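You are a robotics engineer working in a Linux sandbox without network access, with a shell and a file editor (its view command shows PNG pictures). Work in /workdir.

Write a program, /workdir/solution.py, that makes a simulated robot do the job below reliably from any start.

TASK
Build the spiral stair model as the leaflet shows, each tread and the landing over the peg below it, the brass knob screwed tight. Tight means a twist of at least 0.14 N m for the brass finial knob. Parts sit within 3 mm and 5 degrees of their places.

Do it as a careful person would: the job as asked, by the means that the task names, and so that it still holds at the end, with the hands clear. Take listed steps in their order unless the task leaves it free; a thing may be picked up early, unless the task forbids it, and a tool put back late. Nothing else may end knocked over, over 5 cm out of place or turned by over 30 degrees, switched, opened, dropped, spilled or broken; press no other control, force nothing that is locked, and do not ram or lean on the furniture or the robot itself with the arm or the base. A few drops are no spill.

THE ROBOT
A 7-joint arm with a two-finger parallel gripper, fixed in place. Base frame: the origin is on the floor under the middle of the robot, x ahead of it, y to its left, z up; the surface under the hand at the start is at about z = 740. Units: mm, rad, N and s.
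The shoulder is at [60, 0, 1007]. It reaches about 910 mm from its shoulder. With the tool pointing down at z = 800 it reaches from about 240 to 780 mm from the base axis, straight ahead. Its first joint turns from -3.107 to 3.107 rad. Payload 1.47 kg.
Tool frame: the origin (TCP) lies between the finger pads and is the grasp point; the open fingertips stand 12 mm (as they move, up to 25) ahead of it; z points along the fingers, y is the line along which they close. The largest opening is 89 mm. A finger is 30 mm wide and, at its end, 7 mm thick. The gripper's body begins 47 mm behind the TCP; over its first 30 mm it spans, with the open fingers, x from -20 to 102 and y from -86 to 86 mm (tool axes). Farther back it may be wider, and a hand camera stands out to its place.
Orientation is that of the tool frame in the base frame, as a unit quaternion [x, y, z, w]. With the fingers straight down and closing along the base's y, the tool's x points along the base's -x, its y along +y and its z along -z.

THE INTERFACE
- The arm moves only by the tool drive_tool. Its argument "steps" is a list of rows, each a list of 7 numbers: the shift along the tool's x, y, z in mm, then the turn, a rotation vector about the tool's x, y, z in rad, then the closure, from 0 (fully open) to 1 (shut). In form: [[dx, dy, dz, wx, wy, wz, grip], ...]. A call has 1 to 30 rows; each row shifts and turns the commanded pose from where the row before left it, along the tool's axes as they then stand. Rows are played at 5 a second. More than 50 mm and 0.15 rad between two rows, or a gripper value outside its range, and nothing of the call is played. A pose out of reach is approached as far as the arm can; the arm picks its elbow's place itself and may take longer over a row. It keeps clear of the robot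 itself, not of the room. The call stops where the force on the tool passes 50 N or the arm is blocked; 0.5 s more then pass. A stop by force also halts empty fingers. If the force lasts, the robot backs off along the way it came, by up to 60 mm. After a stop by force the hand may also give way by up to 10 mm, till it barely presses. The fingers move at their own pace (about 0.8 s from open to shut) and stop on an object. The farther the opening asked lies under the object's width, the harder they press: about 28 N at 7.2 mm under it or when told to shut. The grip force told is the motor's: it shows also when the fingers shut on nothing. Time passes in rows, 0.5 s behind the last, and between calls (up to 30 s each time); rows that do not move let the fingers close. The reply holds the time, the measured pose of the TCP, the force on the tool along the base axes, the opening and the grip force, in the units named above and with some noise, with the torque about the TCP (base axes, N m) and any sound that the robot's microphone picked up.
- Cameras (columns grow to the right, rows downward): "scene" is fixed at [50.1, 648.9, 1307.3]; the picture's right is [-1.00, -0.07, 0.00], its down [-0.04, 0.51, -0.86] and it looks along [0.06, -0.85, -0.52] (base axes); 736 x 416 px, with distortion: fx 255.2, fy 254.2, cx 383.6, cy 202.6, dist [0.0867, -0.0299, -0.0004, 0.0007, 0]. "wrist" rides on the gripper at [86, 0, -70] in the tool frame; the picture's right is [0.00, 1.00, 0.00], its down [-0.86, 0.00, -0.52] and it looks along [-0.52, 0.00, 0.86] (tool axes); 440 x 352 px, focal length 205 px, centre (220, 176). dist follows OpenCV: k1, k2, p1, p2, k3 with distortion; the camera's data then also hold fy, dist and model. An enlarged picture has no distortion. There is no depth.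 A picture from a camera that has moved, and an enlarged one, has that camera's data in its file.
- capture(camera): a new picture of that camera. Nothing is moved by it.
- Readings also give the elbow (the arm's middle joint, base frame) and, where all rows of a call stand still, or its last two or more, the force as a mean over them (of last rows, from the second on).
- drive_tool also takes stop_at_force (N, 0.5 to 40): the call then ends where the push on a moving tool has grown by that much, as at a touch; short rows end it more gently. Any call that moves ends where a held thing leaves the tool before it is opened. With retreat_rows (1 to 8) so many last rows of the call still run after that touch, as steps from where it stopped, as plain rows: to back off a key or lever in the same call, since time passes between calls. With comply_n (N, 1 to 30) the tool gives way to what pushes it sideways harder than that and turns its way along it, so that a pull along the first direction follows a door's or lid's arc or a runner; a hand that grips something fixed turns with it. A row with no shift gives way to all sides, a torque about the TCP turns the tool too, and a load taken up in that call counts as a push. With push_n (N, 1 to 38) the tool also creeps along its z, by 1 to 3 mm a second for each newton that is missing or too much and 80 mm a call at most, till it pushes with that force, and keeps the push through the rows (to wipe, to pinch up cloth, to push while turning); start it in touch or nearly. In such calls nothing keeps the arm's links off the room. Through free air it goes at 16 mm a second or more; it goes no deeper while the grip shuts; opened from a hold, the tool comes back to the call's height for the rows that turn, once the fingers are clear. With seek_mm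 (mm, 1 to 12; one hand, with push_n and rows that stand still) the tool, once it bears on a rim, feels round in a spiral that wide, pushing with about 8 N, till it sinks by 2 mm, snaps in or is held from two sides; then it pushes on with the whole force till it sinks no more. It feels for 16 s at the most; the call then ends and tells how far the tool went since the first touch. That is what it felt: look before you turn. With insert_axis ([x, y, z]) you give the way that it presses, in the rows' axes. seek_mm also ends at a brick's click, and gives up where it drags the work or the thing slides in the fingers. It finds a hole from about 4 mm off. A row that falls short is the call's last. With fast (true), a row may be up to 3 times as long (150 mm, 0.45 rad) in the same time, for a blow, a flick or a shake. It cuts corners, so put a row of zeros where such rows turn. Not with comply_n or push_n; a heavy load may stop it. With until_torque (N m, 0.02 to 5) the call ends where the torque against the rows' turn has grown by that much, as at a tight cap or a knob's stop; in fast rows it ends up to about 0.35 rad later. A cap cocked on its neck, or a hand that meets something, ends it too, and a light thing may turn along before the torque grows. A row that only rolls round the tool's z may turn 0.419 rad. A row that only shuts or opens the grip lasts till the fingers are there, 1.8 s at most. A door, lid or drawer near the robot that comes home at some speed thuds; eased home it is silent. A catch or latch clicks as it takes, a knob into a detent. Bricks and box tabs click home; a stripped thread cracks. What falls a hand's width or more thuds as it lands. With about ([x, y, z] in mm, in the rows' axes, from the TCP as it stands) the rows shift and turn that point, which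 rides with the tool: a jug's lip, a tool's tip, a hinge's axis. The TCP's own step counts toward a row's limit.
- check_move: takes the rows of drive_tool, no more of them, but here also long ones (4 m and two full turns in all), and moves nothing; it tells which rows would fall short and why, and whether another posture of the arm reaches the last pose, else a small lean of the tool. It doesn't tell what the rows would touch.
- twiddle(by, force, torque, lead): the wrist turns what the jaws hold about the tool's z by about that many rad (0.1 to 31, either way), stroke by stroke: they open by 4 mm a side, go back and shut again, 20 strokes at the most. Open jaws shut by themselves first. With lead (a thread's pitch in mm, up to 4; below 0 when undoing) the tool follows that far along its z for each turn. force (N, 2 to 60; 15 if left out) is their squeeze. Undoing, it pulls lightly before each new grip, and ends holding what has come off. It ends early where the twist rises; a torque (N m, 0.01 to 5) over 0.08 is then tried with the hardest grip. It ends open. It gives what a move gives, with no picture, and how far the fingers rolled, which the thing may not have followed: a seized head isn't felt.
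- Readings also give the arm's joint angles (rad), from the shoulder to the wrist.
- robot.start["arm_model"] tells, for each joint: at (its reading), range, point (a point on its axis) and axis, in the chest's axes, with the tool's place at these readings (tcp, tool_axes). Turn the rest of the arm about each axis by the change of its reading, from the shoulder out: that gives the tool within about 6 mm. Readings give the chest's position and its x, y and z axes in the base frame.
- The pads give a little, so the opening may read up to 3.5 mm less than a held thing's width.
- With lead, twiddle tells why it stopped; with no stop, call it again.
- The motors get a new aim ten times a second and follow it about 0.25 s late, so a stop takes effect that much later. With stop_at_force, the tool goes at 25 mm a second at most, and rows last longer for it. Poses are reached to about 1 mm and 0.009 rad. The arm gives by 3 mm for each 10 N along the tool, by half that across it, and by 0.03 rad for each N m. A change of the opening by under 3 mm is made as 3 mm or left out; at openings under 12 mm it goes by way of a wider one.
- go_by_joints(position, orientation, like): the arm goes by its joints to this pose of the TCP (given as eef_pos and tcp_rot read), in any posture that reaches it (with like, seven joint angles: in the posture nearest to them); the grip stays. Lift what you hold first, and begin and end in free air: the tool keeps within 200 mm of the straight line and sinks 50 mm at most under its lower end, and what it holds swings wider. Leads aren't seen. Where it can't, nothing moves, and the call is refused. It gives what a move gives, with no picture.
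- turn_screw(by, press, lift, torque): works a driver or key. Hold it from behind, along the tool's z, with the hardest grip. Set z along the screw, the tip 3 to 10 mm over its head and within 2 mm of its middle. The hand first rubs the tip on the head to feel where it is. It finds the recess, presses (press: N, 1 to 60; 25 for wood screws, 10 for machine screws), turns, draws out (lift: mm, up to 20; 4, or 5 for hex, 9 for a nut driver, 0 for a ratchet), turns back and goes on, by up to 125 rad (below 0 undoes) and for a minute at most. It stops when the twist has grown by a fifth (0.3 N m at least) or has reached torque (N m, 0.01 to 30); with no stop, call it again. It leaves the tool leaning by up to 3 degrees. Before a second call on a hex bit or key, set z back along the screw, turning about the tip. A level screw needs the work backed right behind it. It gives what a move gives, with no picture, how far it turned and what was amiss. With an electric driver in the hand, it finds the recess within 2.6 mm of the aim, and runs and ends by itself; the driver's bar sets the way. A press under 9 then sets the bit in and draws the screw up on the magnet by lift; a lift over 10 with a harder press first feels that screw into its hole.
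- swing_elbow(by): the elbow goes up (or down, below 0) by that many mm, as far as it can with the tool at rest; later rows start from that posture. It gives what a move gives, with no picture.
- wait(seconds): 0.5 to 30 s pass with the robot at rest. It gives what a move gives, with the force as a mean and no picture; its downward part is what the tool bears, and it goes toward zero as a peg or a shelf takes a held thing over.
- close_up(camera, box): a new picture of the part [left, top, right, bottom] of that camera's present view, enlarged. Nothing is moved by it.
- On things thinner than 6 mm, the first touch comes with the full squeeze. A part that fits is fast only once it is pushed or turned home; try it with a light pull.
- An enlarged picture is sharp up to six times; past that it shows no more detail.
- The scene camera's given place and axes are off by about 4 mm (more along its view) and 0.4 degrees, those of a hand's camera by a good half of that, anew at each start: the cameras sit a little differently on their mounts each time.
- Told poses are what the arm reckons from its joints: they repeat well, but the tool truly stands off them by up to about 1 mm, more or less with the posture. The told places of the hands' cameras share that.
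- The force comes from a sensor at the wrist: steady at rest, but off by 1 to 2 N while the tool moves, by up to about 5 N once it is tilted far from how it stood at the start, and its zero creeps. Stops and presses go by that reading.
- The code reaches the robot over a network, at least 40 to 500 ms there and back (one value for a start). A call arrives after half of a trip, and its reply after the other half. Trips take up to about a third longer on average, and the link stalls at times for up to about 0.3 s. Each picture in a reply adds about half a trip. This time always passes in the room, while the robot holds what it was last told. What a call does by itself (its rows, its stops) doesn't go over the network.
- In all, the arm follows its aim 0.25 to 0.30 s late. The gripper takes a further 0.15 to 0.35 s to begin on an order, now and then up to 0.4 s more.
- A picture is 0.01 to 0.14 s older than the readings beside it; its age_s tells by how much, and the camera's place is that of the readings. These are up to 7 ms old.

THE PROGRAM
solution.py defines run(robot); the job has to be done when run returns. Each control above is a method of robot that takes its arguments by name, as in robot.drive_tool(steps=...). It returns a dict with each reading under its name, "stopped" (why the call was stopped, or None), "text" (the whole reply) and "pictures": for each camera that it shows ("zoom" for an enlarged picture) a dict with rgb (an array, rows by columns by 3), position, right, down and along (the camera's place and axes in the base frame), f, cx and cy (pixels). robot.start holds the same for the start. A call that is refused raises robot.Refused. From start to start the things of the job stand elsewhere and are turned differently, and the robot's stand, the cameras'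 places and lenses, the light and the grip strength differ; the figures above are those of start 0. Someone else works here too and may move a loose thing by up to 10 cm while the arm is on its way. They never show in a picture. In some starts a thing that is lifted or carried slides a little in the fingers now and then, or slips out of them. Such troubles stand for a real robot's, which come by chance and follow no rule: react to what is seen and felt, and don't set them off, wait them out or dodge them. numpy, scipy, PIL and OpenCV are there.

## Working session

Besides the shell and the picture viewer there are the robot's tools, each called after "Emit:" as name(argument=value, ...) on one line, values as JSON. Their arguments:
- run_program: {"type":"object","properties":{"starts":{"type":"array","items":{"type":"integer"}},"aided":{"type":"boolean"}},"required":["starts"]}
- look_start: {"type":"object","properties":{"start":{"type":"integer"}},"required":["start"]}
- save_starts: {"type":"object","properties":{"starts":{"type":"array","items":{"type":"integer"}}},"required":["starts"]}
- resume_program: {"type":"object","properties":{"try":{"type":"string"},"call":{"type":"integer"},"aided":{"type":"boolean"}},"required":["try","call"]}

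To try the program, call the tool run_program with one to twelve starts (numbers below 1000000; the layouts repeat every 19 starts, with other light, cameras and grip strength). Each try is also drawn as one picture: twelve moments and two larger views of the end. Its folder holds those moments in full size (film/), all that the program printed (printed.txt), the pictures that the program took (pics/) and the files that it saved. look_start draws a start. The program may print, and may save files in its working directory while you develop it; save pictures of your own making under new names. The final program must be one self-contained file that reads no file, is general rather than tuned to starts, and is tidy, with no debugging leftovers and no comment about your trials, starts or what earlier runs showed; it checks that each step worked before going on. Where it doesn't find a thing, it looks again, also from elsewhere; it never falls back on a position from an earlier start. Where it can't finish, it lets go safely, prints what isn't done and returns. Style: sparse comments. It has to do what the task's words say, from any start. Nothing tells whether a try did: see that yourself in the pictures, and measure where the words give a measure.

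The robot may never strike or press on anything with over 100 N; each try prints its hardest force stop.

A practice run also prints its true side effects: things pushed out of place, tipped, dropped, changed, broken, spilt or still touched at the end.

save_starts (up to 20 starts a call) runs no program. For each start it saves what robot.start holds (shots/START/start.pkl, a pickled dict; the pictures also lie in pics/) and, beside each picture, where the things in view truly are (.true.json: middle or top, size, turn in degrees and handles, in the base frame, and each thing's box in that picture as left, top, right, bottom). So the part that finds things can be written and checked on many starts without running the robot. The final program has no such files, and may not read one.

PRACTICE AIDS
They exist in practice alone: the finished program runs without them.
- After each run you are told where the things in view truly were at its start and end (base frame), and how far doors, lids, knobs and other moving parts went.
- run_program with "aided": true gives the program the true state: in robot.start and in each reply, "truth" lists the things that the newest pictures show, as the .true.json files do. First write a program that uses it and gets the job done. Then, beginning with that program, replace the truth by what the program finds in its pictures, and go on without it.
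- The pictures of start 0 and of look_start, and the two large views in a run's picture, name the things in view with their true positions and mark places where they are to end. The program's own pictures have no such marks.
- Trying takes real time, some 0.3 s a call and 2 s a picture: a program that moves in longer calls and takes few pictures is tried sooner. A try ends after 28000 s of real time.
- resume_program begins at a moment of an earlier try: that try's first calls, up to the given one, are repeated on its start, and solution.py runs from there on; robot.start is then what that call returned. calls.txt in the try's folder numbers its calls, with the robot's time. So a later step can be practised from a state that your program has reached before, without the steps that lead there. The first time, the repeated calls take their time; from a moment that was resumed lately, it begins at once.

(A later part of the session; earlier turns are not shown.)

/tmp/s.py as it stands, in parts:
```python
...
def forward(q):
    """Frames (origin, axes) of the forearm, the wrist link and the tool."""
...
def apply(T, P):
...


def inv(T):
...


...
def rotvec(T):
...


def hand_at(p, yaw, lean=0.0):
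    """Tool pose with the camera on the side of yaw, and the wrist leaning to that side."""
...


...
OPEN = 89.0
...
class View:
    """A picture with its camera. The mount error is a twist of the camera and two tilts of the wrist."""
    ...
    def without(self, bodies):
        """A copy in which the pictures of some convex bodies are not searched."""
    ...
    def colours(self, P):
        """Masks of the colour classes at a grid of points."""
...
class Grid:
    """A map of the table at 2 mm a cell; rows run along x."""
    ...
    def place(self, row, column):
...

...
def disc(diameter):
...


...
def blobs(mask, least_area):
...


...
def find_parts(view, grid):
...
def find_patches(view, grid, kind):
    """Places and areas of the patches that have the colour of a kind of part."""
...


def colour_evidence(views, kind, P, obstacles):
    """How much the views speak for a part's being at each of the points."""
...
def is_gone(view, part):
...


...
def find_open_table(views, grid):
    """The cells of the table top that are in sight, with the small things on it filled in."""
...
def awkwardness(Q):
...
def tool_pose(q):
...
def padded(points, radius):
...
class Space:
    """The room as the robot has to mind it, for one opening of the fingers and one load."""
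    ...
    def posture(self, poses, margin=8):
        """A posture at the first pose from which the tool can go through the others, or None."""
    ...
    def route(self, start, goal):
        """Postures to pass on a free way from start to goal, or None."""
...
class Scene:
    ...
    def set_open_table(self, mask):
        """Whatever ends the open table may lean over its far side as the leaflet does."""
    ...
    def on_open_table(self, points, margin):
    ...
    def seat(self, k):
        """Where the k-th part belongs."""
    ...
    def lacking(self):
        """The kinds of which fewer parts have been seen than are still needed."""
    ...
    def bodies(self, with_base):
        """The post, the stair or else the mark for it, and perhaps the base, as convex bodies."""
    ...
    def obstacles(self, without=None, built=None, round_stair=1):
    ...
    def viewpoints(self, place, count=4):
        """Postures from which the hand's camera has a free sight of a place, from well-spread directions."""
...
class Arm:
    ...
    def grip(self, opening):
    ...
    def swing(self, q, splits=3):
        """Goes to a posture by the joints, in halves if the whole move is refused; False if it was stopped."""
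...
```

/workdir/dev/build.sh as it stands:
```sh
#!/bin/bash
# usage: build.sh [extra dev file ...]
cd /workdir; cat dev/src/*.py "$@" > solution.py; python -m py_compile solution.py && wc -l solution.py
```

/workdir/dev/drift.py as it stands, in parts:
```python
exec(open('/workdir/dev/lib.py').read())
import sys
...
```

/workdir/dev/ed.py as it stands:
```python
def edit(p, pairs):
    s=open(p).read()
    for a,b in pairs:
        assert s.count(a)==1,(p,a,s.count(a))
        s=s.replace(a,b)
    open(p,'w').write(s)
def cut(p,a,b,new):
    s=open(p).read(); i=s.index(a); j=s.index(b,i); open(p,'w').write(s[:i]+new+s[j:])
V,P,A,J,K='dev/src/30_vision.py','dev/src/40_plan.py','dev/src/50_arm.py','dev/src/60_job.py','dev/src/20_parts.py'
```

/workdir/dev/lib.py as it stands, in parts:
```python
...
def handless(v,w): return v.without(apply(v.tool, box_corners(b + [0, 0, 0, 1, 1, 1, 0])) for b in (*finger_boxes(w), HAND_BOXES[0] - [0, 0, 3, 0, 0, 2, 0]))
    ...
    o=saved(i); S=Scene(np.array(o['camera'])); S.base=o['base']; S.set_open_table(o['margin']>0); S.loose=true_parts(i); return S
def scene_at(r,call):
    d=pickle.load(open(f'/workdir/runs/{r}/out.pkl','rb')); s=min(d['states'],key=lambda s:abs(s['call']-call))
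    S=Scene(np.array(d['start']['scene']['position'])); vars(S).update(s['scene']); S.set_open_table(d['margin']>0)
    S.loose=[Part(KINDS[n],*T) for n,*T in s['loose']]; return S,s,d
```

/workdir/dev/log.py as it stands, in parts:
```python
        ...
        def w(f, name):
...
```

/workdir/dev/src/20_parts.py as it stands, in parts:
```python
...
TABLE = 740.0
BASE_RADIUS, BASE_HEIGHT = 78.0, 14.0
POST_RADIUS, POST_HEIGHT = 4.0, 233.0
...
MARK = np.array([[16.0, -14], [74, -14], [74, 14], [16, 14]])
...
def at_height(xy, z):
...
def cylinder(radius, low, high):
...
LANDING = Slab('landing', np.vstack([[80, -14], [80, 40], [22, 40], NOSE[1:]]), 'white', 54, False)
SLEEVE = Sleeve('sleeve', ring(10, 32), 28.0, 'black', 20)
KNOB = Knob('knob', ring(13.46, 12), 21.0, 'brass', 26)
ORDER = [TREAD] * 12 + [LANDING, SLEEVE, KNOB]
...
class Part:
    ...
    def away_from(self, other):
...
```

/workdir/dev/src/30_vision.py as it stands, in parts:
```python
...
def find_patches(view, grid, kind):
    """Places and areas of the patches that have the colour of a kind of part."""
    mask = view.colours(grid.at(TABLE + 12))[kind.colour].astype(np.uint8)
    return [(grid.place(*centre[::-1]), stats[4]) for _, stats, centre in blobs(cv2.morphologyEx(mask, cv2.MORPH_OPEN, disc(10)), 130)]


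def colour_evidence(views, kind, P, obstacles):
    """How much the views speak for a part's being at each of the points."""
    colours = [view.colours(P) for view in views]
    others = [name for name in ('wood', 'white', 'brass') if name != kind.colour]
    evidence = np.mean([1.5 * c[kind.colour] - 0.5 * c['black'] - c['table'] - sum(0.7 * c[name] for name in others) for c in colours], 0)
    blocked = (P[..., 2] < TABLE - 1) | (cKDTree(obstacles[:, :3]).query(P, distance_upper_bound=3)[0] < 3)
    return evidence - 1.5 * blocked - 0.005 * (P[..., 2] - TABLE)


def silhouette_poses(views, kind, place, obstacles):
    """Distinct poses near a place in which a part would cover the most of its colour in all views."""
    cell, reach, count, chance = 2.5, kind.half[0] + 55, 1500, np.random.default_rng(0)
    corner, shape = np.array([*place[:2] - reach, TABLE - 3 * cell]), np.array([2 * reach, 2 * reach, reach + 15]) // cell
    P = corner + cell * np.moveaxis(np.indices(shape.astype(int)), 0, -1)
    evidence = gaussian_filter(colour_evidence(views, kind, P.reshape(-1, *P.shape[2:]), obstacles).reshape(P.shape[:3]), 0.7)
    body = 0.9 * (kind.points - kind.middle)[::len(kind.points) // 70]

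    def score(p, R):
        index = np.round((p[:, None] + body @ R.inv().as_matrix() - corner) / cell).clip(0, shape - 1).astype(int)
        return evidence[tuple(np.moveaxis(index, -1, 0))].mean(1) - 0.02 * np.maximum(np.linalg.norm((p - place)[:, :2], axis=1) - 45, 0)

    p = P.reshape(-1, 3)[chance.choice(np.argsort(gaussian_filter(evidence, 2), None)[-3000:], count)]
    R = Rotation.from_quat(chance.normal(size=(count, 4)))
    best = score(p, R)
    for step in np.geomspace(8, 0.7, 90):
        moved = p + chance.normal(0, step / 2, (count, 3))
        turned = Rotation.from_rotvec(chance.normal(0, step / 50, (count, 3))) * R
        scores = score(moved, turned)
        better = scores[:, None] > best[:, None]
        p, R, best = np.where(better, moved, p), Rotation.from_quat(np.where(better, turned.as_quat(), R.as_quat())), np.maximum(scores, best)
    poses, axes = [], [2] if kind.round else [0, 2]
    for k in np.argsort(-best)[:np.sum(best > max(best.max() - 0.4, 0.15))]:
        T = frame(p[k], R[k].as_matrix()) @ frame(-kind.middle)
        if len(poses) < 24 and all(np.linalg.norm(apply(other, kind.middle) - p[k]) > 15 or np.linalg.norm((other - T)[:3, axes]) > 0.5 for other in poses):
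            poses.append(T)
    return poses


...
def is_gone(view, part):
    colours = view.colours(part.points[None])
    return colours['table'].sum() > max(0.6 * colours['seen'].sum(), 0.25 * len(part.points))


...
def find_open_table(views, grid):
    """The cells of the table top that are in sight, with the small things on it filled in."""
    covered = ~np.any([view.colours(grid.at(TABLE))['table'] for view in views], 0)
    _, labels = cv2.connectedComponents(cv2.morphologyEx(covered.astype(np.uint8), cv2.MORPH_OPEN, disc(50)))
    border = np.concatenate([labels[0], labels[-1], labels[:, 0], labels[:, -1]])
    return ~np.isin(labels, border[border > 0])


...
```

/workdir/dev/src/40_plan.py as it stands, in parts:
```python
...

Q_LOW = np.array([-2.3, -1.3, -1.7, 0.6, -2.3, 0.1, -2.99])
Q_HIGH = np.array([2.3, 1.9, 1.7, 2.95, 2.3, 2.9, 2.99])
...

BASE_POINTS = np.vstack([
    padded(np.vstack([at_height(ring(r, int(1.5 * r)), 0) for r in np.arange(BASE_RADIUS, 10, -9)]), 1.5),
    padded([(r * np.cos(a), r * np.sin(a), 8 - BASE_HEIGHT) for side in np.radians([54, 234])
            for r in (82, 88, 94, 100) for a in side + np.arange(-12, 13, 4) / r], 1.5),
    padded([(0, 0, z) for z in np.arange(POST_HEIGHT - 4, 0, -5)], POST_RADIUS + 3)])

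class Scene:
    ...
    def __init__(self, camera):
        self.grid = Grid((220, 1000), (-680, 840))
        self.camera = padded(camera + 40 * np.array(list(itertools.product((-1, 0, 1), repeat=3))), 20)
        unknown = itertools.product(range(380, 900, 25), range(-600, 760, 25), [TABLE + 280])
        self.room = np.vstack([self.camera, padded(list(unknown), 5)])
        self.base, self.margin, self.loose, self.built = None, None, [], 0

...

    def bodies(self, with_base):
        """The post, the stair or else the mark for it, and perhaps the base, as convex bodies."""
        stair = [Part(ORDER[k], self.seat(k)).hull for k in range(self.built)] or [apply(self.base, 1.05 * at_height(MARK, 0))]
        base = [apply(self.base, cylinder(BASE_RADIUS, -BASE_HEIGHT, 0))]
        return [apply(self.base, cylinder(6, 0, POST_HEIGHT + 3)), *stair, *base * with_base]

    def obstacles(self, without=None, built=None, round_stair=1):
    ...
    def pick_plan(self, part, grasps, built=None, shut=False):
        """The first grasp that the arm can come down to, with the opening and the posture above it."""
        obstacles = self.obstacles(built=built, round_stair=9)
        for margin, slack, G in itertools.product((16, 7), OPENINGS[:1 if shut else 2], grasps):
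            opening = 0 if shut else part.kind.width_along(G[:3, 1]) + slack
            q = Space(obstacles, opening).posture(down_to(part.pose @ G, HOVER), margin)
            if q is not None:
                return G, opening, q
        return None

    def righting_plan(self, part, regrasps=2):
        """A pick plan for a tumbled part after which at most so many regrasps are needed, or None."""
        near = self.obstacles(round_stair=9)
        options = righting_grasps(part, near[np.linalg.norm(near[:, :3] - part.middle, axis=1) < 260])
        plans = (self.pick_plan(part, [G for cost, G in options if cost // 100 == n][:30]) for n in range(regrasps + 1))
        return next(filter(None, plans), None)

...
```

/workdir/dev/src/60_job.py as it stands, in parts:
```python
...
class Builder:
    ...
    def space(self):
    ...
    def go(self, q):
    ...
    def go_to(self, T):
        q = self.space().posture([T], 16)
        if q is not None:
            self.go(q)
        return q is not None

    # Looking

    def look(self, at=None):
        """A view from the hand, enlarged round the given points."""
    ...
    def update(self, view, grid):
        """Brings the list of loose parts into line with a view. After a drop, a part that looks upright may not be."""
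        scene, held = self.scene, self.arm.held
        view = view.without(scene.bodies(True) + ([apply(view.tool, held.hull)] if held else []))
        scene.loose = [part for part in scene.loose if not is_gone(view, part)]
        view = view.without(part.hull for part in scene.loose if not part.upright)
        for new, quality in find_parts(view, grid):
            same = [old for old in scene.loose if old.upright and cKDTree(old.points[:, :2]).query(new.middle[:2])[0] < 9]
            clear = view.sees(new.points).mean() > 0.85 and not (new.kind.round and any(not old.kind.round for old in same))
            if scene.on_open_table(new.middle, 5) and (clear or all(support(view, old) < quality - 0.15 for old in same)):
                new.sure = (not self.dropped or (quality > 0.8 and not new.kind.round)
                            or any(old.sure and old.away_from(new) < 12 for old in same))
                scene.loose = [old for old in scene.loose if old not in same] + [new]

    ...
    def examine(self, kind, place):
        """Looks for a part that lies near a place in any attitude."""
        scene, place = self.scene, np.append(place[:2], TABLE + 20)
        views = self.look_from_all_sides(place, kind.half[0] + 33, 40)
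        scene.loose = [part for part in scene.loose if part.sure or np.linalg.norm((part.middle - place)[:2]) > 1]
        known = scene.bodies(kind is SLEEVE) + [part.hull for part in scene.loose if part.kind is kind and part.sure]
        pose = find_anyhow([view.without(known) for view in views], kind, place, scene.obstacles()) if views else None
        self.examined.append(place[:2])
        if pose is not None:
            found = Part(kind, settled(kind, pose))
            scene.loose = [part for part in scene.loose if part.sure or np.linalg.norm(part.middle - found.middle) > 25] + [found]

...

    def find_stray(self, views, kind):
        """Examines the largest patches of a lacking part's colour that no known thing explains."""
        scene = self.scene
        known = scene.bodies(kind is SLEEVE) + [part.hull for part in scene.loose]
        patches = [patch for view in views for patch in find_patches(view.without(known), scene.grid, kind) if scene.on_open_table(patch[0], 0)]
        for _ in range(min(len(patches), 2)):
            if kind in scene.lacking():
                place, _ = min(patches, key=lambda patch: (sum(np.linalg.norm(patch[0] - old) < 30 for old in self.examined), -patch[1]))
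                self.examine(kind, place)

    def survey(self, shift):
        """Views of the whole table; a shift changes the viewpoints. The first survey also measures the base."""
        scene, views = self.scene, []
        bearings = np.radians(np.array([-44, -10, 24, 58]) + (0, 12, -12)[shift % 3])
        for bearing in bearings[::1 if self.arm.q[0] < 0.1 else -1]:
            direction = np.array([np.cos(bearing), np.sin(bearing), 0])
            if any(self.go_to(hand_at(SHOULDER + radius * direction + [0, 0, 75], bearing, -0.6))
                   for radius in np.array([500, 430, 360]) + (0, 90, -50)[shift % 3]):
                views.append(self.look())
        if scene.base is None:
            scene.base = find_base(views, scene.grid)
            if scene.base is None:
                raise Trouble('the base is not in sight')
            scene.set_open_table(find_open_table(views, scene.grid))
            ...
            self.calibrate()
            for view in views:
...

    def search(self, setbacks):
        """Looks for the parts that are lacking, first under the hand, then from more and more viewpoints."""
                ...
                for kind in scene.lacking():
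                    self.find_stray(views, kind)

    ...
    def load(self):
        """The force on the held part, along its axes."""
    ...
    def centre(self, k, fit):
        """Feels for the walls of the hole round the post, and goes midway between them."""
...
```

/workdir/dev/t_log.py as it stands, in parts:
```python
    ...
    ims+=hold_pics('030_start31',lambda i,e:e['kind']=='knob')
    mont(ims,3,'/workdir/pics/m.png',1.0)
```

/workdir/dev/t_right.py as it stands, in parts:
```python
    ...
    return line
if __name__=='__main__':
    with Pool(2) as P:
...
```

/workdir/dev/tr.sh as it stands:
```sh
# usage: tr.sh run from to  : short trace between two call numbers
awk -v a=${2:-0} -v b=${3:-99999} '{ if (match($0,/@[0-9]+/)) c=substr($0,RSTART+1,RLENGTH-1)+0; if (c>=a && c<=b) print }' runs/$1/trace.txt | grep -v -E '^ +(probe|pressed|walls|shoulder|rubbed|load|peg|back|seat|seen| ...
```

```bash
cd /workdir; grep -c "slipped out of the fingers\.$" runs/02[79]_*/trace.txt runs/030_*/trace.txt | tr '\n' ' '; echo; bash dev/tr.sh 032_start0 260 780 | grep -v -E "found|fit_on|< park|< survey"; sed -n '130,136p;166,170p;198,201p' runs/032_start0/calls.txt | cut -c1-260
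```

```text
runs/027_start19/trace.txt:2 runs/027_start21/trace.txt:0 runs/027_start22/trace.txt:0 runs/027_start24/trace.txt:0 runs/027_start28/trace.txt:0 runs/027_start36/trace.txt:0 runs/029_start20/trace.txt:0 runs/029_start23/trace.txt:0 runs/029_start25/trace.txt:0 runs/029_start26/trace.txt:1 runs/029_start27/trace.txt:0 runs/029_start29/trace.txt:0 runs/030_start30/trace.txt:1 runs/030_start31/trace.txt:1 runs/030_start32/trace.txt:2 runs/030_start33/trace.txt:0 runs/030_start34/trace.txt:0 runs/030_start35/trace.txt:2 runs/030_start37/trace.txt:3 
> park  @261
> examine tread [388. 112. 787.] @271
> pick tread[388. 111.]/-31/t90 (T[17.4  0.  18.1],44,) @282
> park  @288
> examine tread [412.  16. 756.] @296
> survey 6 @307
> examine sleeve [740.  64. 754.] @315
> pick tread[ 627. -180.]/31 (T[68.9  0.  29.2],44,) @325
> pick tread[519. -79.]/119 (T[68.9  0.  29.2],44,) @363
> pick tread[540. 191.]/24 (T[68.9  0.  29.2],44,) @403
> pick tread[412.  16.]/-138 (T[68.9  0.  29.2],44,) @443
  # SOUND @454 thud
DROP tread [480.  55. 995.] post [606.  50. 754.]
> examine tread [237. 209.] @458
> examine tread [552. 179.] @468
> pick tread[562. 182.]/5/t161 (T[ 33.1   0.  -18.7],44,) @478
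> park  @485
> examine tread [460. 160. 787.] @495
> pick tread[458. 160.]/-15/t90 (T[18.2  0.  26.1],44,) @508
> park  @515
> pick tread[364. 136.]/-176 (T[68.9  0.  29.2],44,) @524
  # drive_tool @531: stopped in row 4: the held thing left the tool;  F=[-0.6, 0.4, 0.2] w=0.0 z=828.8 
> examine tread [357. 131. 747.] @533
> pick tread[581. 318.]/151 (T[68.9  0.  29.2],44,) @543
  hold change [ 0.58 -0.24 -6.12] rot [ 0.03 -4.32  0.2 ] w=28.1
> pick tread[365. 133.]/-164 (T[68.9  0.  29.2],44,) @587
  # SOUND @596 thud
DROP tread [ 502.   49. 1016.] post [606.  50. 754.]
> pick tread[475.  37.]/-7 (T[33.   0.  27.3],44,) @600
> park  @607
> pick tread[412. -56.]/-7 (T[68.9  0.  29.2],44,) @614
> pick tread[ 454. -202.]/92 (T[68.9  0.  29.2],44,) @651
> pick tread[470. 317.]/55 (T[68.9  0.  29.2],44,) @688
> pick tread[ 532. -296.]/3 (T[68.9  0.  29.2],44,) @725
  # drive_tool @732: stopped in row 4: the held thing left the tool;  F=[-0.3, 0.5, 0.0] w=0.0 z=828.7 
> examine tread [ 557. -295.] @734
> pick tread[ 534. -296.]/2 (T[68.9  0.  29.2],44,) @744
  # go_by_joints @752: the held thing left the tool;  F=[0.1, 1.7, 2.3] w=0.0 z=1040.8 
  # SOUND @752 thud
> examine tread [318. 268. 748.] @754
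> pick tread[579. 410.]/-20 (T[68.9  0.  29.2],44,) @765
  hold change [-1.62  0.15 -0.73] rot [ 0.19  0.22 -0.15] w=28.1
130 239.0 s drive_tool
131 241.2 s drive_tool
132 242.7 s drive_tool
133 246.3 s go_by_joints
134 246.6 s capture
135 249.5 s drive_tool
136 249.8 s capture
166 312.0 s go_by_joints
167 313.5 s go_by_joints
168 313.9 s close_up
169 315.4 s drive_tool
170 315.8 s capture
198 370.7 s drive_tool
199 372.2 s drive_tool
200 375.3 s go_by_joints
201 375.6 s capture
```

```bash
cd /workdir; bash dev/tr.sh 032_start1 150 900 | grep -v -E "fit_on|< park|< survey"; grep -n -i "refus\|no way" runs/032_start*/calls.txt | cut -c1-330 | head -20
```

```text
> pick tread[692.  93.]/16 (T[68.9  0.  29.2],44,) @165
Setback: the fingers did not close on the tread.
> examine tread [692.  93. 748.] @173
  found n4 (array([753.1,  55.9, 751. ]), 0) true []
> pick tread[753.  56.]/10 (T[33.   0.  27.3],44,) @184
> park  @190
> pick tread[ 556. -224.]/135 (T[68.9  0.  29.2],44,) @197
> pick tread[406.   2.]/-111 (T[68.9  0.  29.2],44,) @240
  hold change [-9.13  0.74  0.39] rot [ 0.31  0.14 -0.53] w=28.1
  # SOUND @251 thud, thud
DROP tread [ 505.  -30. 1048.] post [605. -51. 754.]
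> examine tread [ 231. -314.] @255
  found n4 None true []
> survey 1 @265
> examine sleeve [677. 158. 754.] @273
  found n4 (array([676.5, 159.5, 754.3]), 0) true [([677.0, 160.0, 754.0], 0)]
> examine tread [228. 545.] @282
  found n4 None true []
> examine tread [600. 246.] @292
  found n4 (array([599.6, 248.7, 748.8]), 159) true [([630.0, 258.0, 751.0], 0), ([600.0, 249.0, 748.0], 161)]
> drag tread[601. 249.]/-61/t159 @302
> examine tread [523. 172. 752.] @314
  found n4 (array([526.5, 177.2, 748.5]), 159) true [([527.0, 178.0, 748.0], 161)]
> examine sleeve [678. 160. 754.] @324
  found n4 (array([676.5, 159.3, 754.4]), 0) true [([677.0, 160.0, 754.0], 0)]
> pick tread[528. 178.]/-62/t159 (T[ 14.7  -0.  -19.2],44,) @333
> park  @339
> examine tread [436.  40. 787.] @347
  found n4 (array([434.7,  43.2, 786.9]), 90) true [([435.0, 44.0, 787.0], 90)]
> pick tread[436.  40.]/172/t90 (T[24.6  0.  26.5],44,) @359
> park  @366
> pick tread[388. -56.]/117 (T[68.9  0.  29.2],44,) @374
> pick tread[ 412. -153.]/177 (T[68.9  0.  29.2],44,) @412
> pick tread[ 462. -273.]/105 (T[68.9  0.  29.2],44,) @456
> pick tread[ 613. -322.]/53 (T[68.9  0.  29.2],44,) @491
> pick tread[438. 182.]/154 (T[68.9  0.  29.2],44,) @528
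> pick tread[629. 258.]/-61 (T[68.9  0.  29.2],44,) @564
> pick tread[516. 303.]/141 (T[68.9  0.  29.2],44,) @605
  # SOUND @616 thud
  # SOUND @617 thud, thud
DROP tread [ 591.  -41. 1044.] post [605. -51. 754.]
> examine sleeve [679. 157. 754.] @619
  found n4 (array([676.5, 159.5, 754.5]), 0) true [([677.0, 160.0, 754.0], 0)]
> survey 1 @630
> examine sleeve [229. 340. 754.] @638
  found n4 None true []
> examine sleeve [676. 160. 754.] @649
  found n4 (array([676.5, 159.4, 754.5]), 0) true [([677.0, 160.0, 754.0], 0)]
> examine tread [ 232. -603.] @658
  found n4 None true []
> examine tread [229. 282.] @669
  found n4 None true []
> survey 2 @681
> examine sleeve [676. 160. 754.] @689
  found n4 (array([676.5, 159.4, 754.5]), 0) true [([677.0, 160.0, 754.0], 0)]
> examine tread [232. 163.] @699
  found n4 None true []
> examine tread [ 230. -205.] @708
  found n4 None true []
> survey 3 @717
> examine sleeve [605.  42. 754.] @725
  found n4 None true []
> examine sleeve [677. 159. 754.] @734
  found n4 (array([676.6, 159.4, 754.7]), 0) true [([677.0, 160.0, 754.0], 0)]
> examine tread [229. 465.] @743
  found n4 None true []
> examine tread [233. 219.] @752
  found n4 None true []
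> pick tread[ 500. -424.]/-1 (T[68.9  0.  29.2],44,) @761
> pick tread[556. 400.]/10 (T[68.9  0.  29.2],44,) @817
  # SOUND @827 thud
  # SOUND @828 thud
DROP tread [ 609.  -79. 1064.] post [605. -51. 754.]
> examine sleeve [676. 161. 754.] @831
  found n4 (array([676.5, 159.5, 754.5]), 0) true [([677.0, 160.0, 754.0], 0)]
> examine tread [ 240. -149.] @841
Setback: it found no way there; nothing moved.
> examine sleeve [679. 161. 754.] @849
  found n4 (array([676.5, 159.6, 754.6]), 0) true [([677.0, 160.0, 754.0], 0)]
> survey 2 @860
> examine sleeve [677. 160. 754.] @868
  found n4 (array([676.6, 159.3, 754.6]), 180) true [([677.0, 160.0, 754.0], 0)]
> examine tread [ 583. -314.] @878
  found n4 (array([ 578.4, -305.3,  754.5]), 90) true [([579.0, -305.0, 754.0], 90)]
> examine tread [232. 161.] @889
  found n4 None true []
> survey 3 @899
```

```bash
cd /workdir; sed -n '1128,1140p' runs/032_start0/calls.txt; ls runs/032_start0 runs/032_start0/pics | head -30; cat > /tmp/a.py <<'E'
import sys;sys.path.insert(0,'/workdir/dev')
from lib import *
S,s,d=scene_at('032_start0',1138)
print([(p.kind.name,p.middle.round(),p.sure) for p in S.loose])
Q=S.viewpoints(np.array([605,-43,760.]))
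for q in Q: T=tool_pose(q); print(q,T[:3,3].round(),T[:3,2],T[:3,0])
sp=Space(S.obstacles(),89)
for a,b in zip(Q,Q[1:]): print(np.array(sp.route(a,b)))
E
python /tmp/a.py
```

```text
1128 2070.1 s go_by_joints
1129 2070.4 s capture
1130 2073.1 s go_by_joints
1131 2073.4 s capture
1132 2080.1 s go_by_joints
1133 2080.5 s close_up
1134 2083.7 s go_by_joints
1135 2085.8 s go_by_joints
1136 2087.4 s go_by_joints
1137 2088.9 s go_by_joints
1138 2089.5 s capture
1139 2091.8 s go_by_joints
1140 2094.6 s go_by_joints
runs/032_start0:
calls.txt
film
film.png
out.pkl
pics
printed.txt
solution.py
trace.txt

runs/032_start0/pics:
000_scene.json
000_scene.png
000_wrist.json
000_wrist.png
002_wrist.json
002_wrist.png
005_wrist.json
005_wrist.png
007_wrist.json
007_wrist.png
010_wrist.json
010_wrist.png
013_zoom.json
013_zoom.png
014_zoom.json
014_zoom.png
016_zoom.json
016_zoom.png
017_zoom.json
[('sleeve', array([605., -43., 754.]), False), ('knob', array([629., 234., 750.]), True)]
[-0.58  0.85 -0.03  1.23  0.69  1.63 -2.34] [ 605. -181.  859.] [ 0.    0.75 -0.66] [-0.    0.66  0.75]
[-1.31 -0.95  1.43  2.84  2.3   0.77 -1.67] [467. -43. 859.] [ 0.75 -0.   -0.66] [0.66 0.   0.75]
[-0.28  0.72 -0.02  1.14  0.32  1.62  0.71] [634. -94. 920.] [-0.22  0.38 -0.9 ] [ 0.45 -0.78 -0.43]
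[-0.26  0.18 -0.08  2.02  0.58  0.94  1.41] [576. -94. 920.] [ 0.22  0.38 -0.9 ] [-0.45 -0.78 -0.43]
[[-0.88 -0.07  0.59  2.03  1.37  1.19 -1.92]
 [-1.18 -0.99  1.21  2.84  2.04  0.75 -1.49]
 [-1.31 -0.95  1.43  2.84  2.3   0.77 -1.67]]
[[-1.33 -0.99  1.15  2.61  1.79  0.82 -1.29]
 [-0.8  -0.13  0.56  1.88  1.05  1.22 -0.29]
 [-0.28  0.72 -0.02  1.14  0.32  1.62  0.71]]
[[-0.26  0.18 -0.08  2.02  0.58  0.94  1.41]]
```

```bash
cd /workdir; cat > dev/exp9.py <<'E'

def _run(robot):
    b = Builder(robot); arm, scene = b.arm, b.scene
    b.search(0)
    rng = np.random.default_rng(1); data = _out['ref'] = []
    while len(data) < 160:
        T = hand_at((rng.uniform(250, 600), rng.uniform(-450, 450), rng.uniform(810, 1000)), rng.uniform(0, 6.28), rng.choice([-0.95, -0.85, -0.6, -0.3, 0.15, 0.45, 0.9]))
        q = b.space().posture([T], 20)
        if q is None: continue
        if awkwardness(q[None])[0] < 0.6 and rng.random() < 0.8: continue
        way = b.space().route(arm.q, q)
        if way is None: continue
        ok = True; last = None
        for p in way:
            try: arm.swing(p)
            except robot.Refused as e:
                ok = False; last = p; why = str(e); break
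        if not ok:
            move = inv(arm.pose) @ tool_pose(last)
            why += ' | ' + robot.check_move(steps=[[*map(float, move[:3, 3]), *map(float, rotvec(move)), 0.0]])['text'][:200]
            print('REF', q, last, arm.q, why)
        data.append((q, ok, last, arm.q))
E
bash dev/build.sh dev/log.py dev/exp9.py
```

```text
2052 solution.py
```

Emit:
run_program(starts=[0], aided=true)

```text
start 0: the program ran to its end; ended at 878 s after 310 calls; force stops 0; side effects: none; picture: runs/033_start0/film.png
truly, at the start (base frame, mm): stair tread middle [539.0, 191.0, 751.0], turned 22.0 degrees; stair tread middle [518.0, -79.0, 751.0], turned 118.0 degrees; stair tread middle [711.0, 226.0, 751.0], turned -124.0 degrees; stair tread middle [454.0, -202.0, 751.0], turned 92.0 degrees; stair tread middle [449.0, 443.0, 751.0], turned -29.0 degrees; stair tread middle [471.0, 39.0, 751.0], turned 125.0 degrees; stair tread middle [470.0, 317.0, 751.0], turned 56.0 degrees; stair tread middle [738.0, -82.0, 751.0], turned 2.0 degrees; stair tread middle [580.0, 413.0, 751.0], turned -14.0 degrees; stair tread middle [715.0, -315.0, 751.0], turned -70.0 degrees; stair tread middle [580.0, 318.0, 751.0], turned 151.0 degrees; stair tread middle [627.0, -180.0, 751.0], turned 31.0 degrees; stair landing middle [547.0, -407.0, 747.0], turned 24.0 degrees; newel sleeve middle [740.0, 63.0, 754.0], turned -36.0 degrees; brass finial knob middle [687.0, 88.0, 750.0], turned 20.0 degrees
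truly, at the end (base frame, mm): stair tread middle [539.0, 191.0, 751.0], turned 22.0 degrees; stair tread middle [518.0, -79.0, 751.0], turned 118.0 degrees; stair tread middle [711.0, 226.0, 751.0], turned -124.0 degrees; stair tread middle [449.0, 443.0, 751.0], turned -29.0 degrees; stair tread middle [471.0, 39.0, 751.0], turned 125.0 degrees; stair tread middle [470.0, 317.0, 751.0], turned 56.0 degrees; stair tread middle [738.0, -82.0, 751.0], turned 2.0 degrees; stair tread middle [580.0, 413.0, 751.0], turned -14.0 degrees; stair tread middle [715.0, -315.0, 751.0], turned -70.0 degrees; stair tread middle [580.0, 318.0, 751.0], turned 151.0 degrees; stair tread middle [627.0, -180.0, 751.0], turned 31.0 degrees; newel sleeve middle [740.0, 63.0, 754.0], turned -36.0 degrees; brass finial knob middle [687.0, 88.0, 750.0], turned 20.0 degrees
built 0 
0 yaw  maxpos 0
```

```bash
cd /workdir; grep -c REF runs/033_start0/trace.txt; grep -A3 REF runs/033_start0/trace.txt | cut -c1-420 | head -14; cat > /tmp/a.py <<'E'
import sys;sys.path.insert(0,'/workdir/dev')
from lib import *
d=pickle.load(open('/workdir/runs/033_start0/out.pkl','rb'))
rows=[]
for q,ok,last,at in d['ref']:
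    p=q if ok else last
    (w,_),(_,R),(t,A)=forward(p)
    flange=t-A[:,2]*246.8
    rows.append((min(np.hypot(*w[:2]),np.hypot(*flange[:2])),ok,p,w.round(),flange.round(),t.round()))
rows.sort(key=lambda r:r[0])
for i,r in enumerate(rows):
    if i<22 or not r[1]: print(round(r[0]),*r[1:])
E
python /tmp/a.py
```

```text
2
REF [-0.93 -0.97  0.82  2.95  0.77  1.26  0.13] [-0.93 -0.97  0.82  2.95  0.77  1.26  0.13] [-0.8  -0.87  0.72  2.89  0.68  1.22  0.14] it found no way there; nothing moved | every row is in reach
REF [-0.85 -0.99  0.92  2.95  1.48  0.83 -1.29] [-0.85 -0.99  0.92  2.95  1.48  0.83 -1.29] [-0.72 -0.8   0.71  2.84  1.09  0.76 -0.87] it found no way there; nothing moved | every row is in reach
179 True [ 0.13 -1.07  0.09  2.87  0.13  1.2   2.76] [ 176.   34. 1191.] [ 251.   44. 1202.] [283.  62. 958.]
183 True [ 1.26 -0.87 -0.12  2.95 -1.09  1.35  2.03] [ 127.  131. 1137.] [ 137.  201. 1109.] [320. 119. 966.]
221 True [ 0.76 -0.6   0.07  2.95 -0.24  0.56  0.76] [ 179.  130. 1094.] [ 217.  194. 1111.] [288. 212. 875.]
233 False [-0.93 -0.97  0.82  2.95  0.77  1.26  0.13] [ 233.    7. 1101.] [ 287.  -46. 1089.] [264. -17. 845.]
237 False [-0.85 -0.99  0.92  2.95  1.48  0.83 -1.29] [ 234.   35. 1090.] [ 268.  -32. 1102.] [403.  -1. 898.]
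238 True [ 1.38 -0.26 -0.75  2.9  -2.3   0.59  2.53] [ 229.  123. 1027.] [180. 156. 980.] [360. 198. 817.]
243 True [-0.71 -0.91  1.02  2.95  1.    1.15  0.58] [ 233.   70. 1071.] [ 297.   31. 1062.] [281.  64. 818.]
247 True [ 0.53 -0.6  -0.01  2.86  0.29  0.3  -0.42] [ 227.   97. 1121.] [ 291.  109. 1160.] [399. 197. 956.]
256 True [ 0.47 -0.56  0.14  2.81 -1.07  0.79  1.88] [ 225.  122. 1127.] [ 248.  192. 1110.] [408. 100. 947.]
257 True [ 0.71 -0.29 -0.14  2.91 -1.44  0.83  2.43] [ 232.  110. 1044.] [ 232.  173. 1001.] [379.  60. 838.]
261 True [-0.11 -0.5   0.5   2.82  2.29  0.31 -2.19] [ 256.   92. 1100.] [ 259.   25. 1064.] [440. 112. 921.]
272 True [ 0.52 -0.32  0.06  2.84 -0.11  0.49 -2.54] [ 244.  121. 1069.] [ 303.  169. 1078.] [339. 171. 834.]
280 True [-0.66 -0.49 -0.05  2.69  0.2   1.17 -2.47] [ 234. -154. 1152.] [ 286. -206. 1134.] [ 280. -133.  899.]
281 True [ 0.23 -0.21  0.73  2.78  0.87  0.1   2.43] [ 196.  201. 1044.] [ 267.  208. 1070.] [338. 288. 847.]
283 True [ 0.83 -0.08  0.21  2.68 -2.25  0.46 -0.52] [ 198.  234. 1048.] [143. 244. 996.] [306. 347. 843.]
283 True [ 0.74 -0.55  0.1   2.47 -0.22  1.57 -0.64] [ 214.  186. 1237.] [ 263.  237. 1210.] [255. 130. 988.]
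285 True [ 0.45 -0.37  0.01  2.78  0.85  0.85 -2.07] [ 266.  103. 1096.] [ 339.   97. 1076.] [293. 228. 872.]
286 True [ 0.78 -0.4   0.1   2.69 -0.05  0.56  0.26] [ 215.  189. 1130.] [ 259.  247. 1152.] [317. 291. 916.]
295 True [-0.33 -0.33  1.42  2.72 -1.46  0.49 -0.64] [ 177.  236. 1032.] [140. 282. 984.] [333. 279. 831.]
300 True [ 0.41 -0.36  0.14  2.7  -1.08  0.91  2.08] [ 269.  132. 1116.] [ 298.  197. 1088.] [429.  66. 925.]
302 True [-0.88 -0.22 -0.13  2.67  0.29  0.88 -2.34] [ 199. -227. 1090.] [ 226. -297. 1075.] [ 258. -231.  839.]
304 True [-1.15 -0.33 -0.12  2.5   0.93  1.24  1.06] [ 139. -271. 1172.] [ 141. -341. 1143.] [ 321. -271.  989.]
```

```bash
cd /workdir; cat > dev/t_sv.py <<'E'
import sys;sys.path.insert(0,'/workdir/dev')
from lib import *
from PIL import Image
def load_pic(run,n):
    f=glob.glob(f'/workdir/runs/{run}/pics/{n:03d}_*.png')[0]; j=json.load(open(f[:-3]+'json'))
    j=j.get('camera',j) if isinstance(j.get('camera'),dict) else j
    j['rgb']=np.array(Image.open(f).convert('RGB')); return j
def pic_numbers(run,a,b,kind='wrist'): return [n for n in sorted(int(f.split('/')[-1].split('_')[0]) for f in glob.glob(f'/workdir/runs/{run}/pics/*_{kind}.png')) if a<=n<=b]
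if __name__=='__main__':
    run='032_start1'; S,s,d=scene_at(run,761); S.built=9
    sl=[p for p in S.loose if p.kind is SLEEVE][0]; print(sl.pose)
    for n in pic_numbers(run,617,690):
        pic=load_pic(run,n); v=handless(View(pic,d['mount'],d['tint']),89).without(S.bodies(True))
        c=v.colours(sl.points[None]); print(n,is_gone(v,sl),{k:int(x.sum()) for k,x in c.items()},[(p.middle.round(),round(q,2),round(p.away_from(sl),1),p.upright) for p,q in find_parts(v,S.grid) if p.kind is SLEEVE])
    m=d['margin']>0; print(S.grid.xy[m].min(0),S.grid.xy[m].max(0))
    cv2.imwrite('/workdir/pics/m.png',np.vstack([cv2.resize(m.astype(np.uint8)*255,(880,390))[...,None].repeat(3,2),np.hstack([load_pic(run,n)['rgb'][...,::-1] for n in pic_numbers(run,630,640)[:2]])]))
E
python dev/t_sv.py
```

```text
[[  1.     0.     0.   676.59]
 [  0.     1.     0.   159.37]
 [  0.     0.     1.   740.  ]
 [  0.     0.     0.     1.  ]]
657 True {'seen': 152, 'table': 95, 'wood': 0, 'white': 0, 'brass': 0, 'black': 59} [(array([679., 157., 754.]), 0.88, np.float64(2.9), np.True_)]
677 False {'seen': 152, 'table': 87, 'wood': 0, 'white': 0, 'brass': 0, 'black': 68} [(array([677., 160., 754.]), 0.95, np.float64(0.6), np.True_)]
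678 False {'seen': 152, 'table': 86, 'wood': 0, 'white': 0, 'brass': 0, 'black': 68} [(array([677., 160., 754.]), 0.95, np.float64(0.6), np.True_)]
680 False {'seen': 0, 'table': 0, 'wood': 0, 'white': 0, 'brass': 0, 'black': 0} [(array([229., 340., 754.]), 0.4, np.float64(482.6), np.True_)]
682 True {'seen': 152, 'table': 94, 'wood': 0, 'white': 0, 'brass': 0, 'black': 59} [(array([677., 158., 754.]), 0.95, np.float64(1.1), np.True_)]
684 True {'seen': 152, 'table': 96, 'wood': 0, 'white': 0, 'brass': 0, 'black': 56} [(array([676., 160., 754.]), 0.94, np.float64(0.8), np.True_)]
686 False {'seen': 31, 'table': 26, 'wood': 0, 'white': 0, 'brass': 0, 'black': 7} []
[ 220. -680.] [998. 652.]Traceback (most recent call last):
  File "/workdir/dev/t_sv.py", line 16, in <module>
    cv2.imwrite('/workdir/pics/m.png',np.vstack([cv2.resize(m.astype(np.uint8)*255,(880,390))[...,None].repeat(3,2),np.hstack([load_pic(run,n)['rgb'][...,::-1] for n in pic_numbers(run,630,640)[:2]])]))
                                                                                                                    ~~~~~~~~~^^^^^^^^^^^^^^^^^^^^^^^^^^^^^^^^^^^^^^^^^^^^^^^^^^^^^^^^^^^^^^^^^^^^^^^^^^
    return _nx.concatenate(arrs, 1, dtype=dtype, casting=casting)
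           ~~~~~~~~~~~~~~~^^^^^^^^^^^^^^^^^^^^^^^^^^^^^^^^^^^^^^^
ValueError: need at least one array to concatenate
```

View /workdir/pics/m.png

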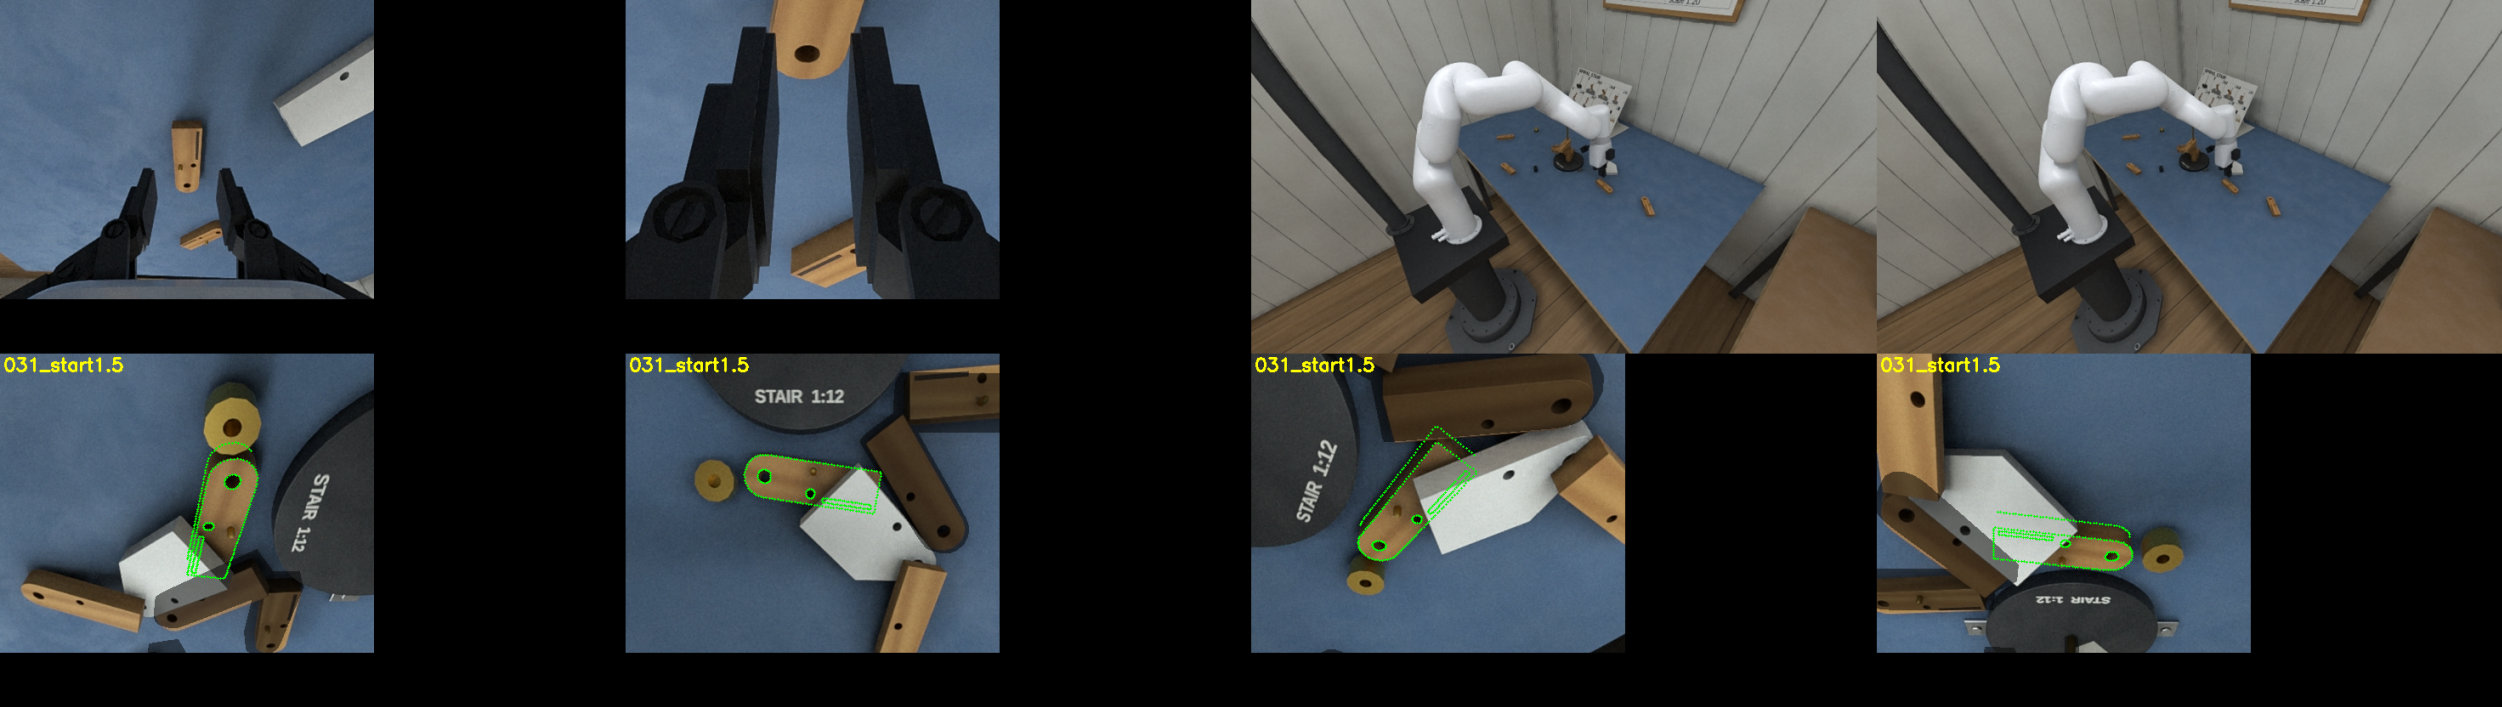

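```bash
cd /workdir; cat > /tmp/a.py <<'E'
import sys;sys.path.insert(0,'/workdir/dev')
from t_sv import *
ims=[]
g=Grid((140,1060),(-800,900))
for run in ['032_start1','032_start0','030_start30','030_start31','030_start33','029_start25','027_start22','027_start24']:
    d=pickle.load(open(f'/workdir/runs/{run}/out.pkl','rb'))
    vs=[handless(View(load_pic(run,n),np.zeros(8),d['tint']),89) for n in pic_numbers(run,2,14)][-4:]
    m=find_open_table(vs,g); t=np.any([v.colours(g.at(TABLE))['table'] for v in vs],0); s=np.any([v.colours(g.at(TABLE))['seen'] for v in vs],0)
    print(run,len(vs),g.xy[m].min(0),g.xy[m].max(0))
    ims.append(np.dstack([m*255,t*255,s*120]).astype(np.uint8)[::-2,::-2])
cv2.imwrite('/workdir/pics/m.png',np.vstack([np.hstack(ims[:4]),np.hstack(ims[4:])])[...,::-1])
E
python /tmp/a.py
```

```text
032_start1 4 [ 236. -756.] [1058.  652.]
032_start0 4 [ 240. -654.] [1058.  752.]
030_start30 4 [ 238. -650.] [1058.  746.]
030_start31 4 [ 240. -606.] [1058.  806.]
030_start33 4 [ 236. -550.] [1058.  848.]
029_start25 4 [ 236. -752.] [1058.  650.]
027_start22 4 [ 236. -550.] [1058.  848.]
027_start24 4 [ 236. -602.] [1058.  798.]
```

View /workdir/pics/m.png

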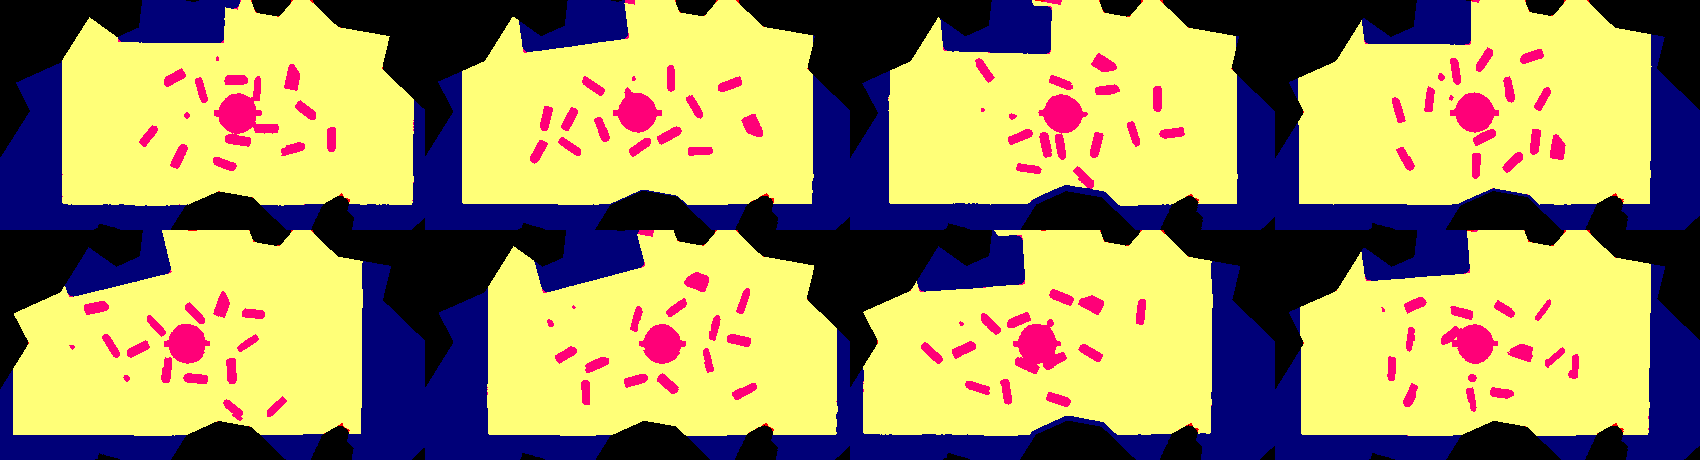

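```bash
cd /workdir; python - <<'E'
import sys; sys.path.insert(0,'dev')
from ed import *
edit(V,[("    colours = view.colours(part.points[None])\n    return colours['table']","    colours = view.colours((part.middle + 0.7 * (part.points - part.middle))[None])\n    return colours['table']"),
('''    """The cells of the table top that are in sight, with the small things on it filled in."""''','''    """The cells of the table top, with the small things on it and the unseen part of its near edge filled in."""'''),
("    return ~np.isin(labels, border[border > 0])\n","""    mask, rows = ~np.isin(labels, border[border > 0]), np.arange(len(labels))[:, None]
    return mask | (rows >= mask.any(1).argmax()) & (rows < mask.argmax(0)) & (np.abs(grid.xy[..., 1]) < 400)
"""),
("    return evidence - 1.5 * blocked - 0.005 * (P[..., 2] - TABLE)\n","    return evidence - 1.5 * blocked\n"),
("""    corner, shape = np.array([*place[:2] - reach, TABLE - 3 * cell]), np.array([2 * reach, 2 * reach, reach + 15]) // cell
""","""    corner = np.maximum(place - reach, (-np.inf, -np.inf, TABLE - 3 * cell))
    shape = (place + reach - corner) // cell
"""),
("""    evidence = gaussian_filter(colour_evidence(views, kind, P.reshape(-1, *P.shape[2:]), obstacles).reshape(P.shape[:3]), 0.7)
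""","""    evidence = colour_evidence(views, kind, P.reshape(-1, *P.shape[2:]), obstacles).reshape(P.shape[:3])
    evidence = gaussian_filter(evidence - 0.005 * np.maximum(P[..., 2] - place[2] + 20, 0), 0.7)
"""),
])
edit(P,[("Grid((220, 1000), (-680, 840))","Grid((170, 1000), (-820, 920))"),("[-2.3, -1.3, -1.7,","[-2.3, -0.8, -1.7,"),
('''    def bodies(self, with_base):
        """The post, the stair or else the mark for it, and perhaps the base, as convex bodies."""
        stair = [Part(ORDER[k], self.seat(k)).hull for k in range(self.built)] or [apply(self.base, 1.05 * at_height(MARK, 0))]
        base = [apply(self.base, cylinder(BASE_RADIUS, -BASE_HEIGHT, 0))]
        return [apply(self.base, cylinder(6, 0, POST_HEIGHT + 3)), *stair, *base * with_base]
''','''    def bodies(self, like=None):
        """What is built so far, as convex bodies: all of it, or what may be taken for a part of one kind."""
        fixed = [(KNOB, cylinder(6, 0, POST_HEIGHT + 3)), (SLEEVE, cylinder(BASE_RADIUS, -BASE_HEIGHT, 0)),
                 (SLEEVE, np.vstack([1.05 * LUGS, LUGS - 8 * Z])), (LANDING, 1.05 * at_height(MARK, 0))]
        return ([apply(self.base, P) for kind, P in fixed if like in (None, kind)]
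                + [Part(kind, self.seat(k)).hull for k, kind in enumerate(ORDER[:self.built]) if like in (None, kind)])
'''),
("""BASE_POINTS = np.vstack([""","""LUGS = np.array([(r * np.cos(a), r * np.sin(a), 8 - BASE_HEIGHT) for side in np.radians([54, 234])
                 for r in (82, 88, 94, 100) for a in side + np.arange(-12, 13, 4) / r])
BASE_POINTS = np.vstack(["""),
("""    padded([(r * np.cos(a), r * np.sin(a), 8 - BASE_HEIGHT) for side in np.radians([54, 234])
            for r in (82, 88, 94, 100) for a in side + np.arange(-12, 13, 4) / r], 1.5),
    padded(""","""    padded(LUGS, 1.5), padded("""),
("self.obstacles(built=built, round_stair=9)","self.obstacles(built=built, round_stair=9 if part.upright else 3)"),
("near = self.obstacles(round_stair=9)","near = self.obstacles(round_stair=3)"),
])
edit(J,[("scene.bodies(True) +","scene.bodies() +"),
("known = scene.bodies(kind is SLEEVE) + [part.hull for part in scene.loose if","known = scene.bodies(kind) + [part.hull for part in scene.loose if"),
("scene, place = self.scene, np.append(place[:2], TABLE + 20)","scene, place = self.scene, np.append(place[:2], max(place[2], TABLE + 20))"),
("self.examined.append(place[:2])","self.examined.append(place)"),
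('''            self.go(q)
            self.arm.grip(OPEN)
''','''            try:
                self.go(q)
            except (Trouble, self.robot.Refused):
                continue
            self.arm.grip(OPEN)
'''),
("self.find_stray(views, kind)","self.find_stray(views, kind, n > 1)"),
])
cut(J,"    def find_stray","    def survey",'''    def find_stray(self, views, kind, on_stair):
        """Examines the largest patches of a lacking part's colour that no known thing explains, and then the stair."""
        scene = self.scene
        known = scene.bodies(kind) + [part.hull for part in scene.loose]
        patches = [patch for view in views for patch in find_patches(view.without(known), scene.grid, kind) if scene.on_open_table(patch[0], 4)]
        places = [place for place, _ in sorted(patches, key=lambda patch: -patch[1])]
        places += [apply(scene.seat(k), (45, 0, 25)) for k in range(min(scene.built, 13) - 1, -1, -3) if on_stair]
        for _ in range(min(len(places), 3)):
            if kind in scene.lacking():
                self.examine(kind, min(places, key=lambda place: sum(np.linalg.norm(place - old) < 35 for old in self.examined)))

''')
edit(V,[("return [(grid.place(*centre[::-1]), stats[4]) for _, stats, centre in blobs(cv2.morphologyEx(mask, cv2.MORPH_OPEN, disc(10)), 130)]",
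"return [(np.append(grid.place(*centre[::-1]), TABLE + 12), stats[4])\n            for _, stats, centre in blobs(cv2.morphologyEx(mask, cv2.MORPH_OPEN, disc(10)), 130)]")])
edit('dev/lib.py',[("S.set_open_table(d['margin']>0)\n","S.set_open_table(regrid(d['margin']))\n"),("def scene_at","def regrid(m):\n    if m.shape==(415,870): return m>0\n    o=np.zeros((415,870),bool); o[25:,70:830]=m>0; o[:35]=False; return o\ndef scene_at")])
E
sed -i 's/S.set_open_table(d\[.margin.\]>0)/S.set_open_table(regrid(d["margin"]))/' dev/t_right.py dev/t_any.py
bash dev/build.sh dev/log.py dev/inj.py
```

```text
2065 solution.py
```

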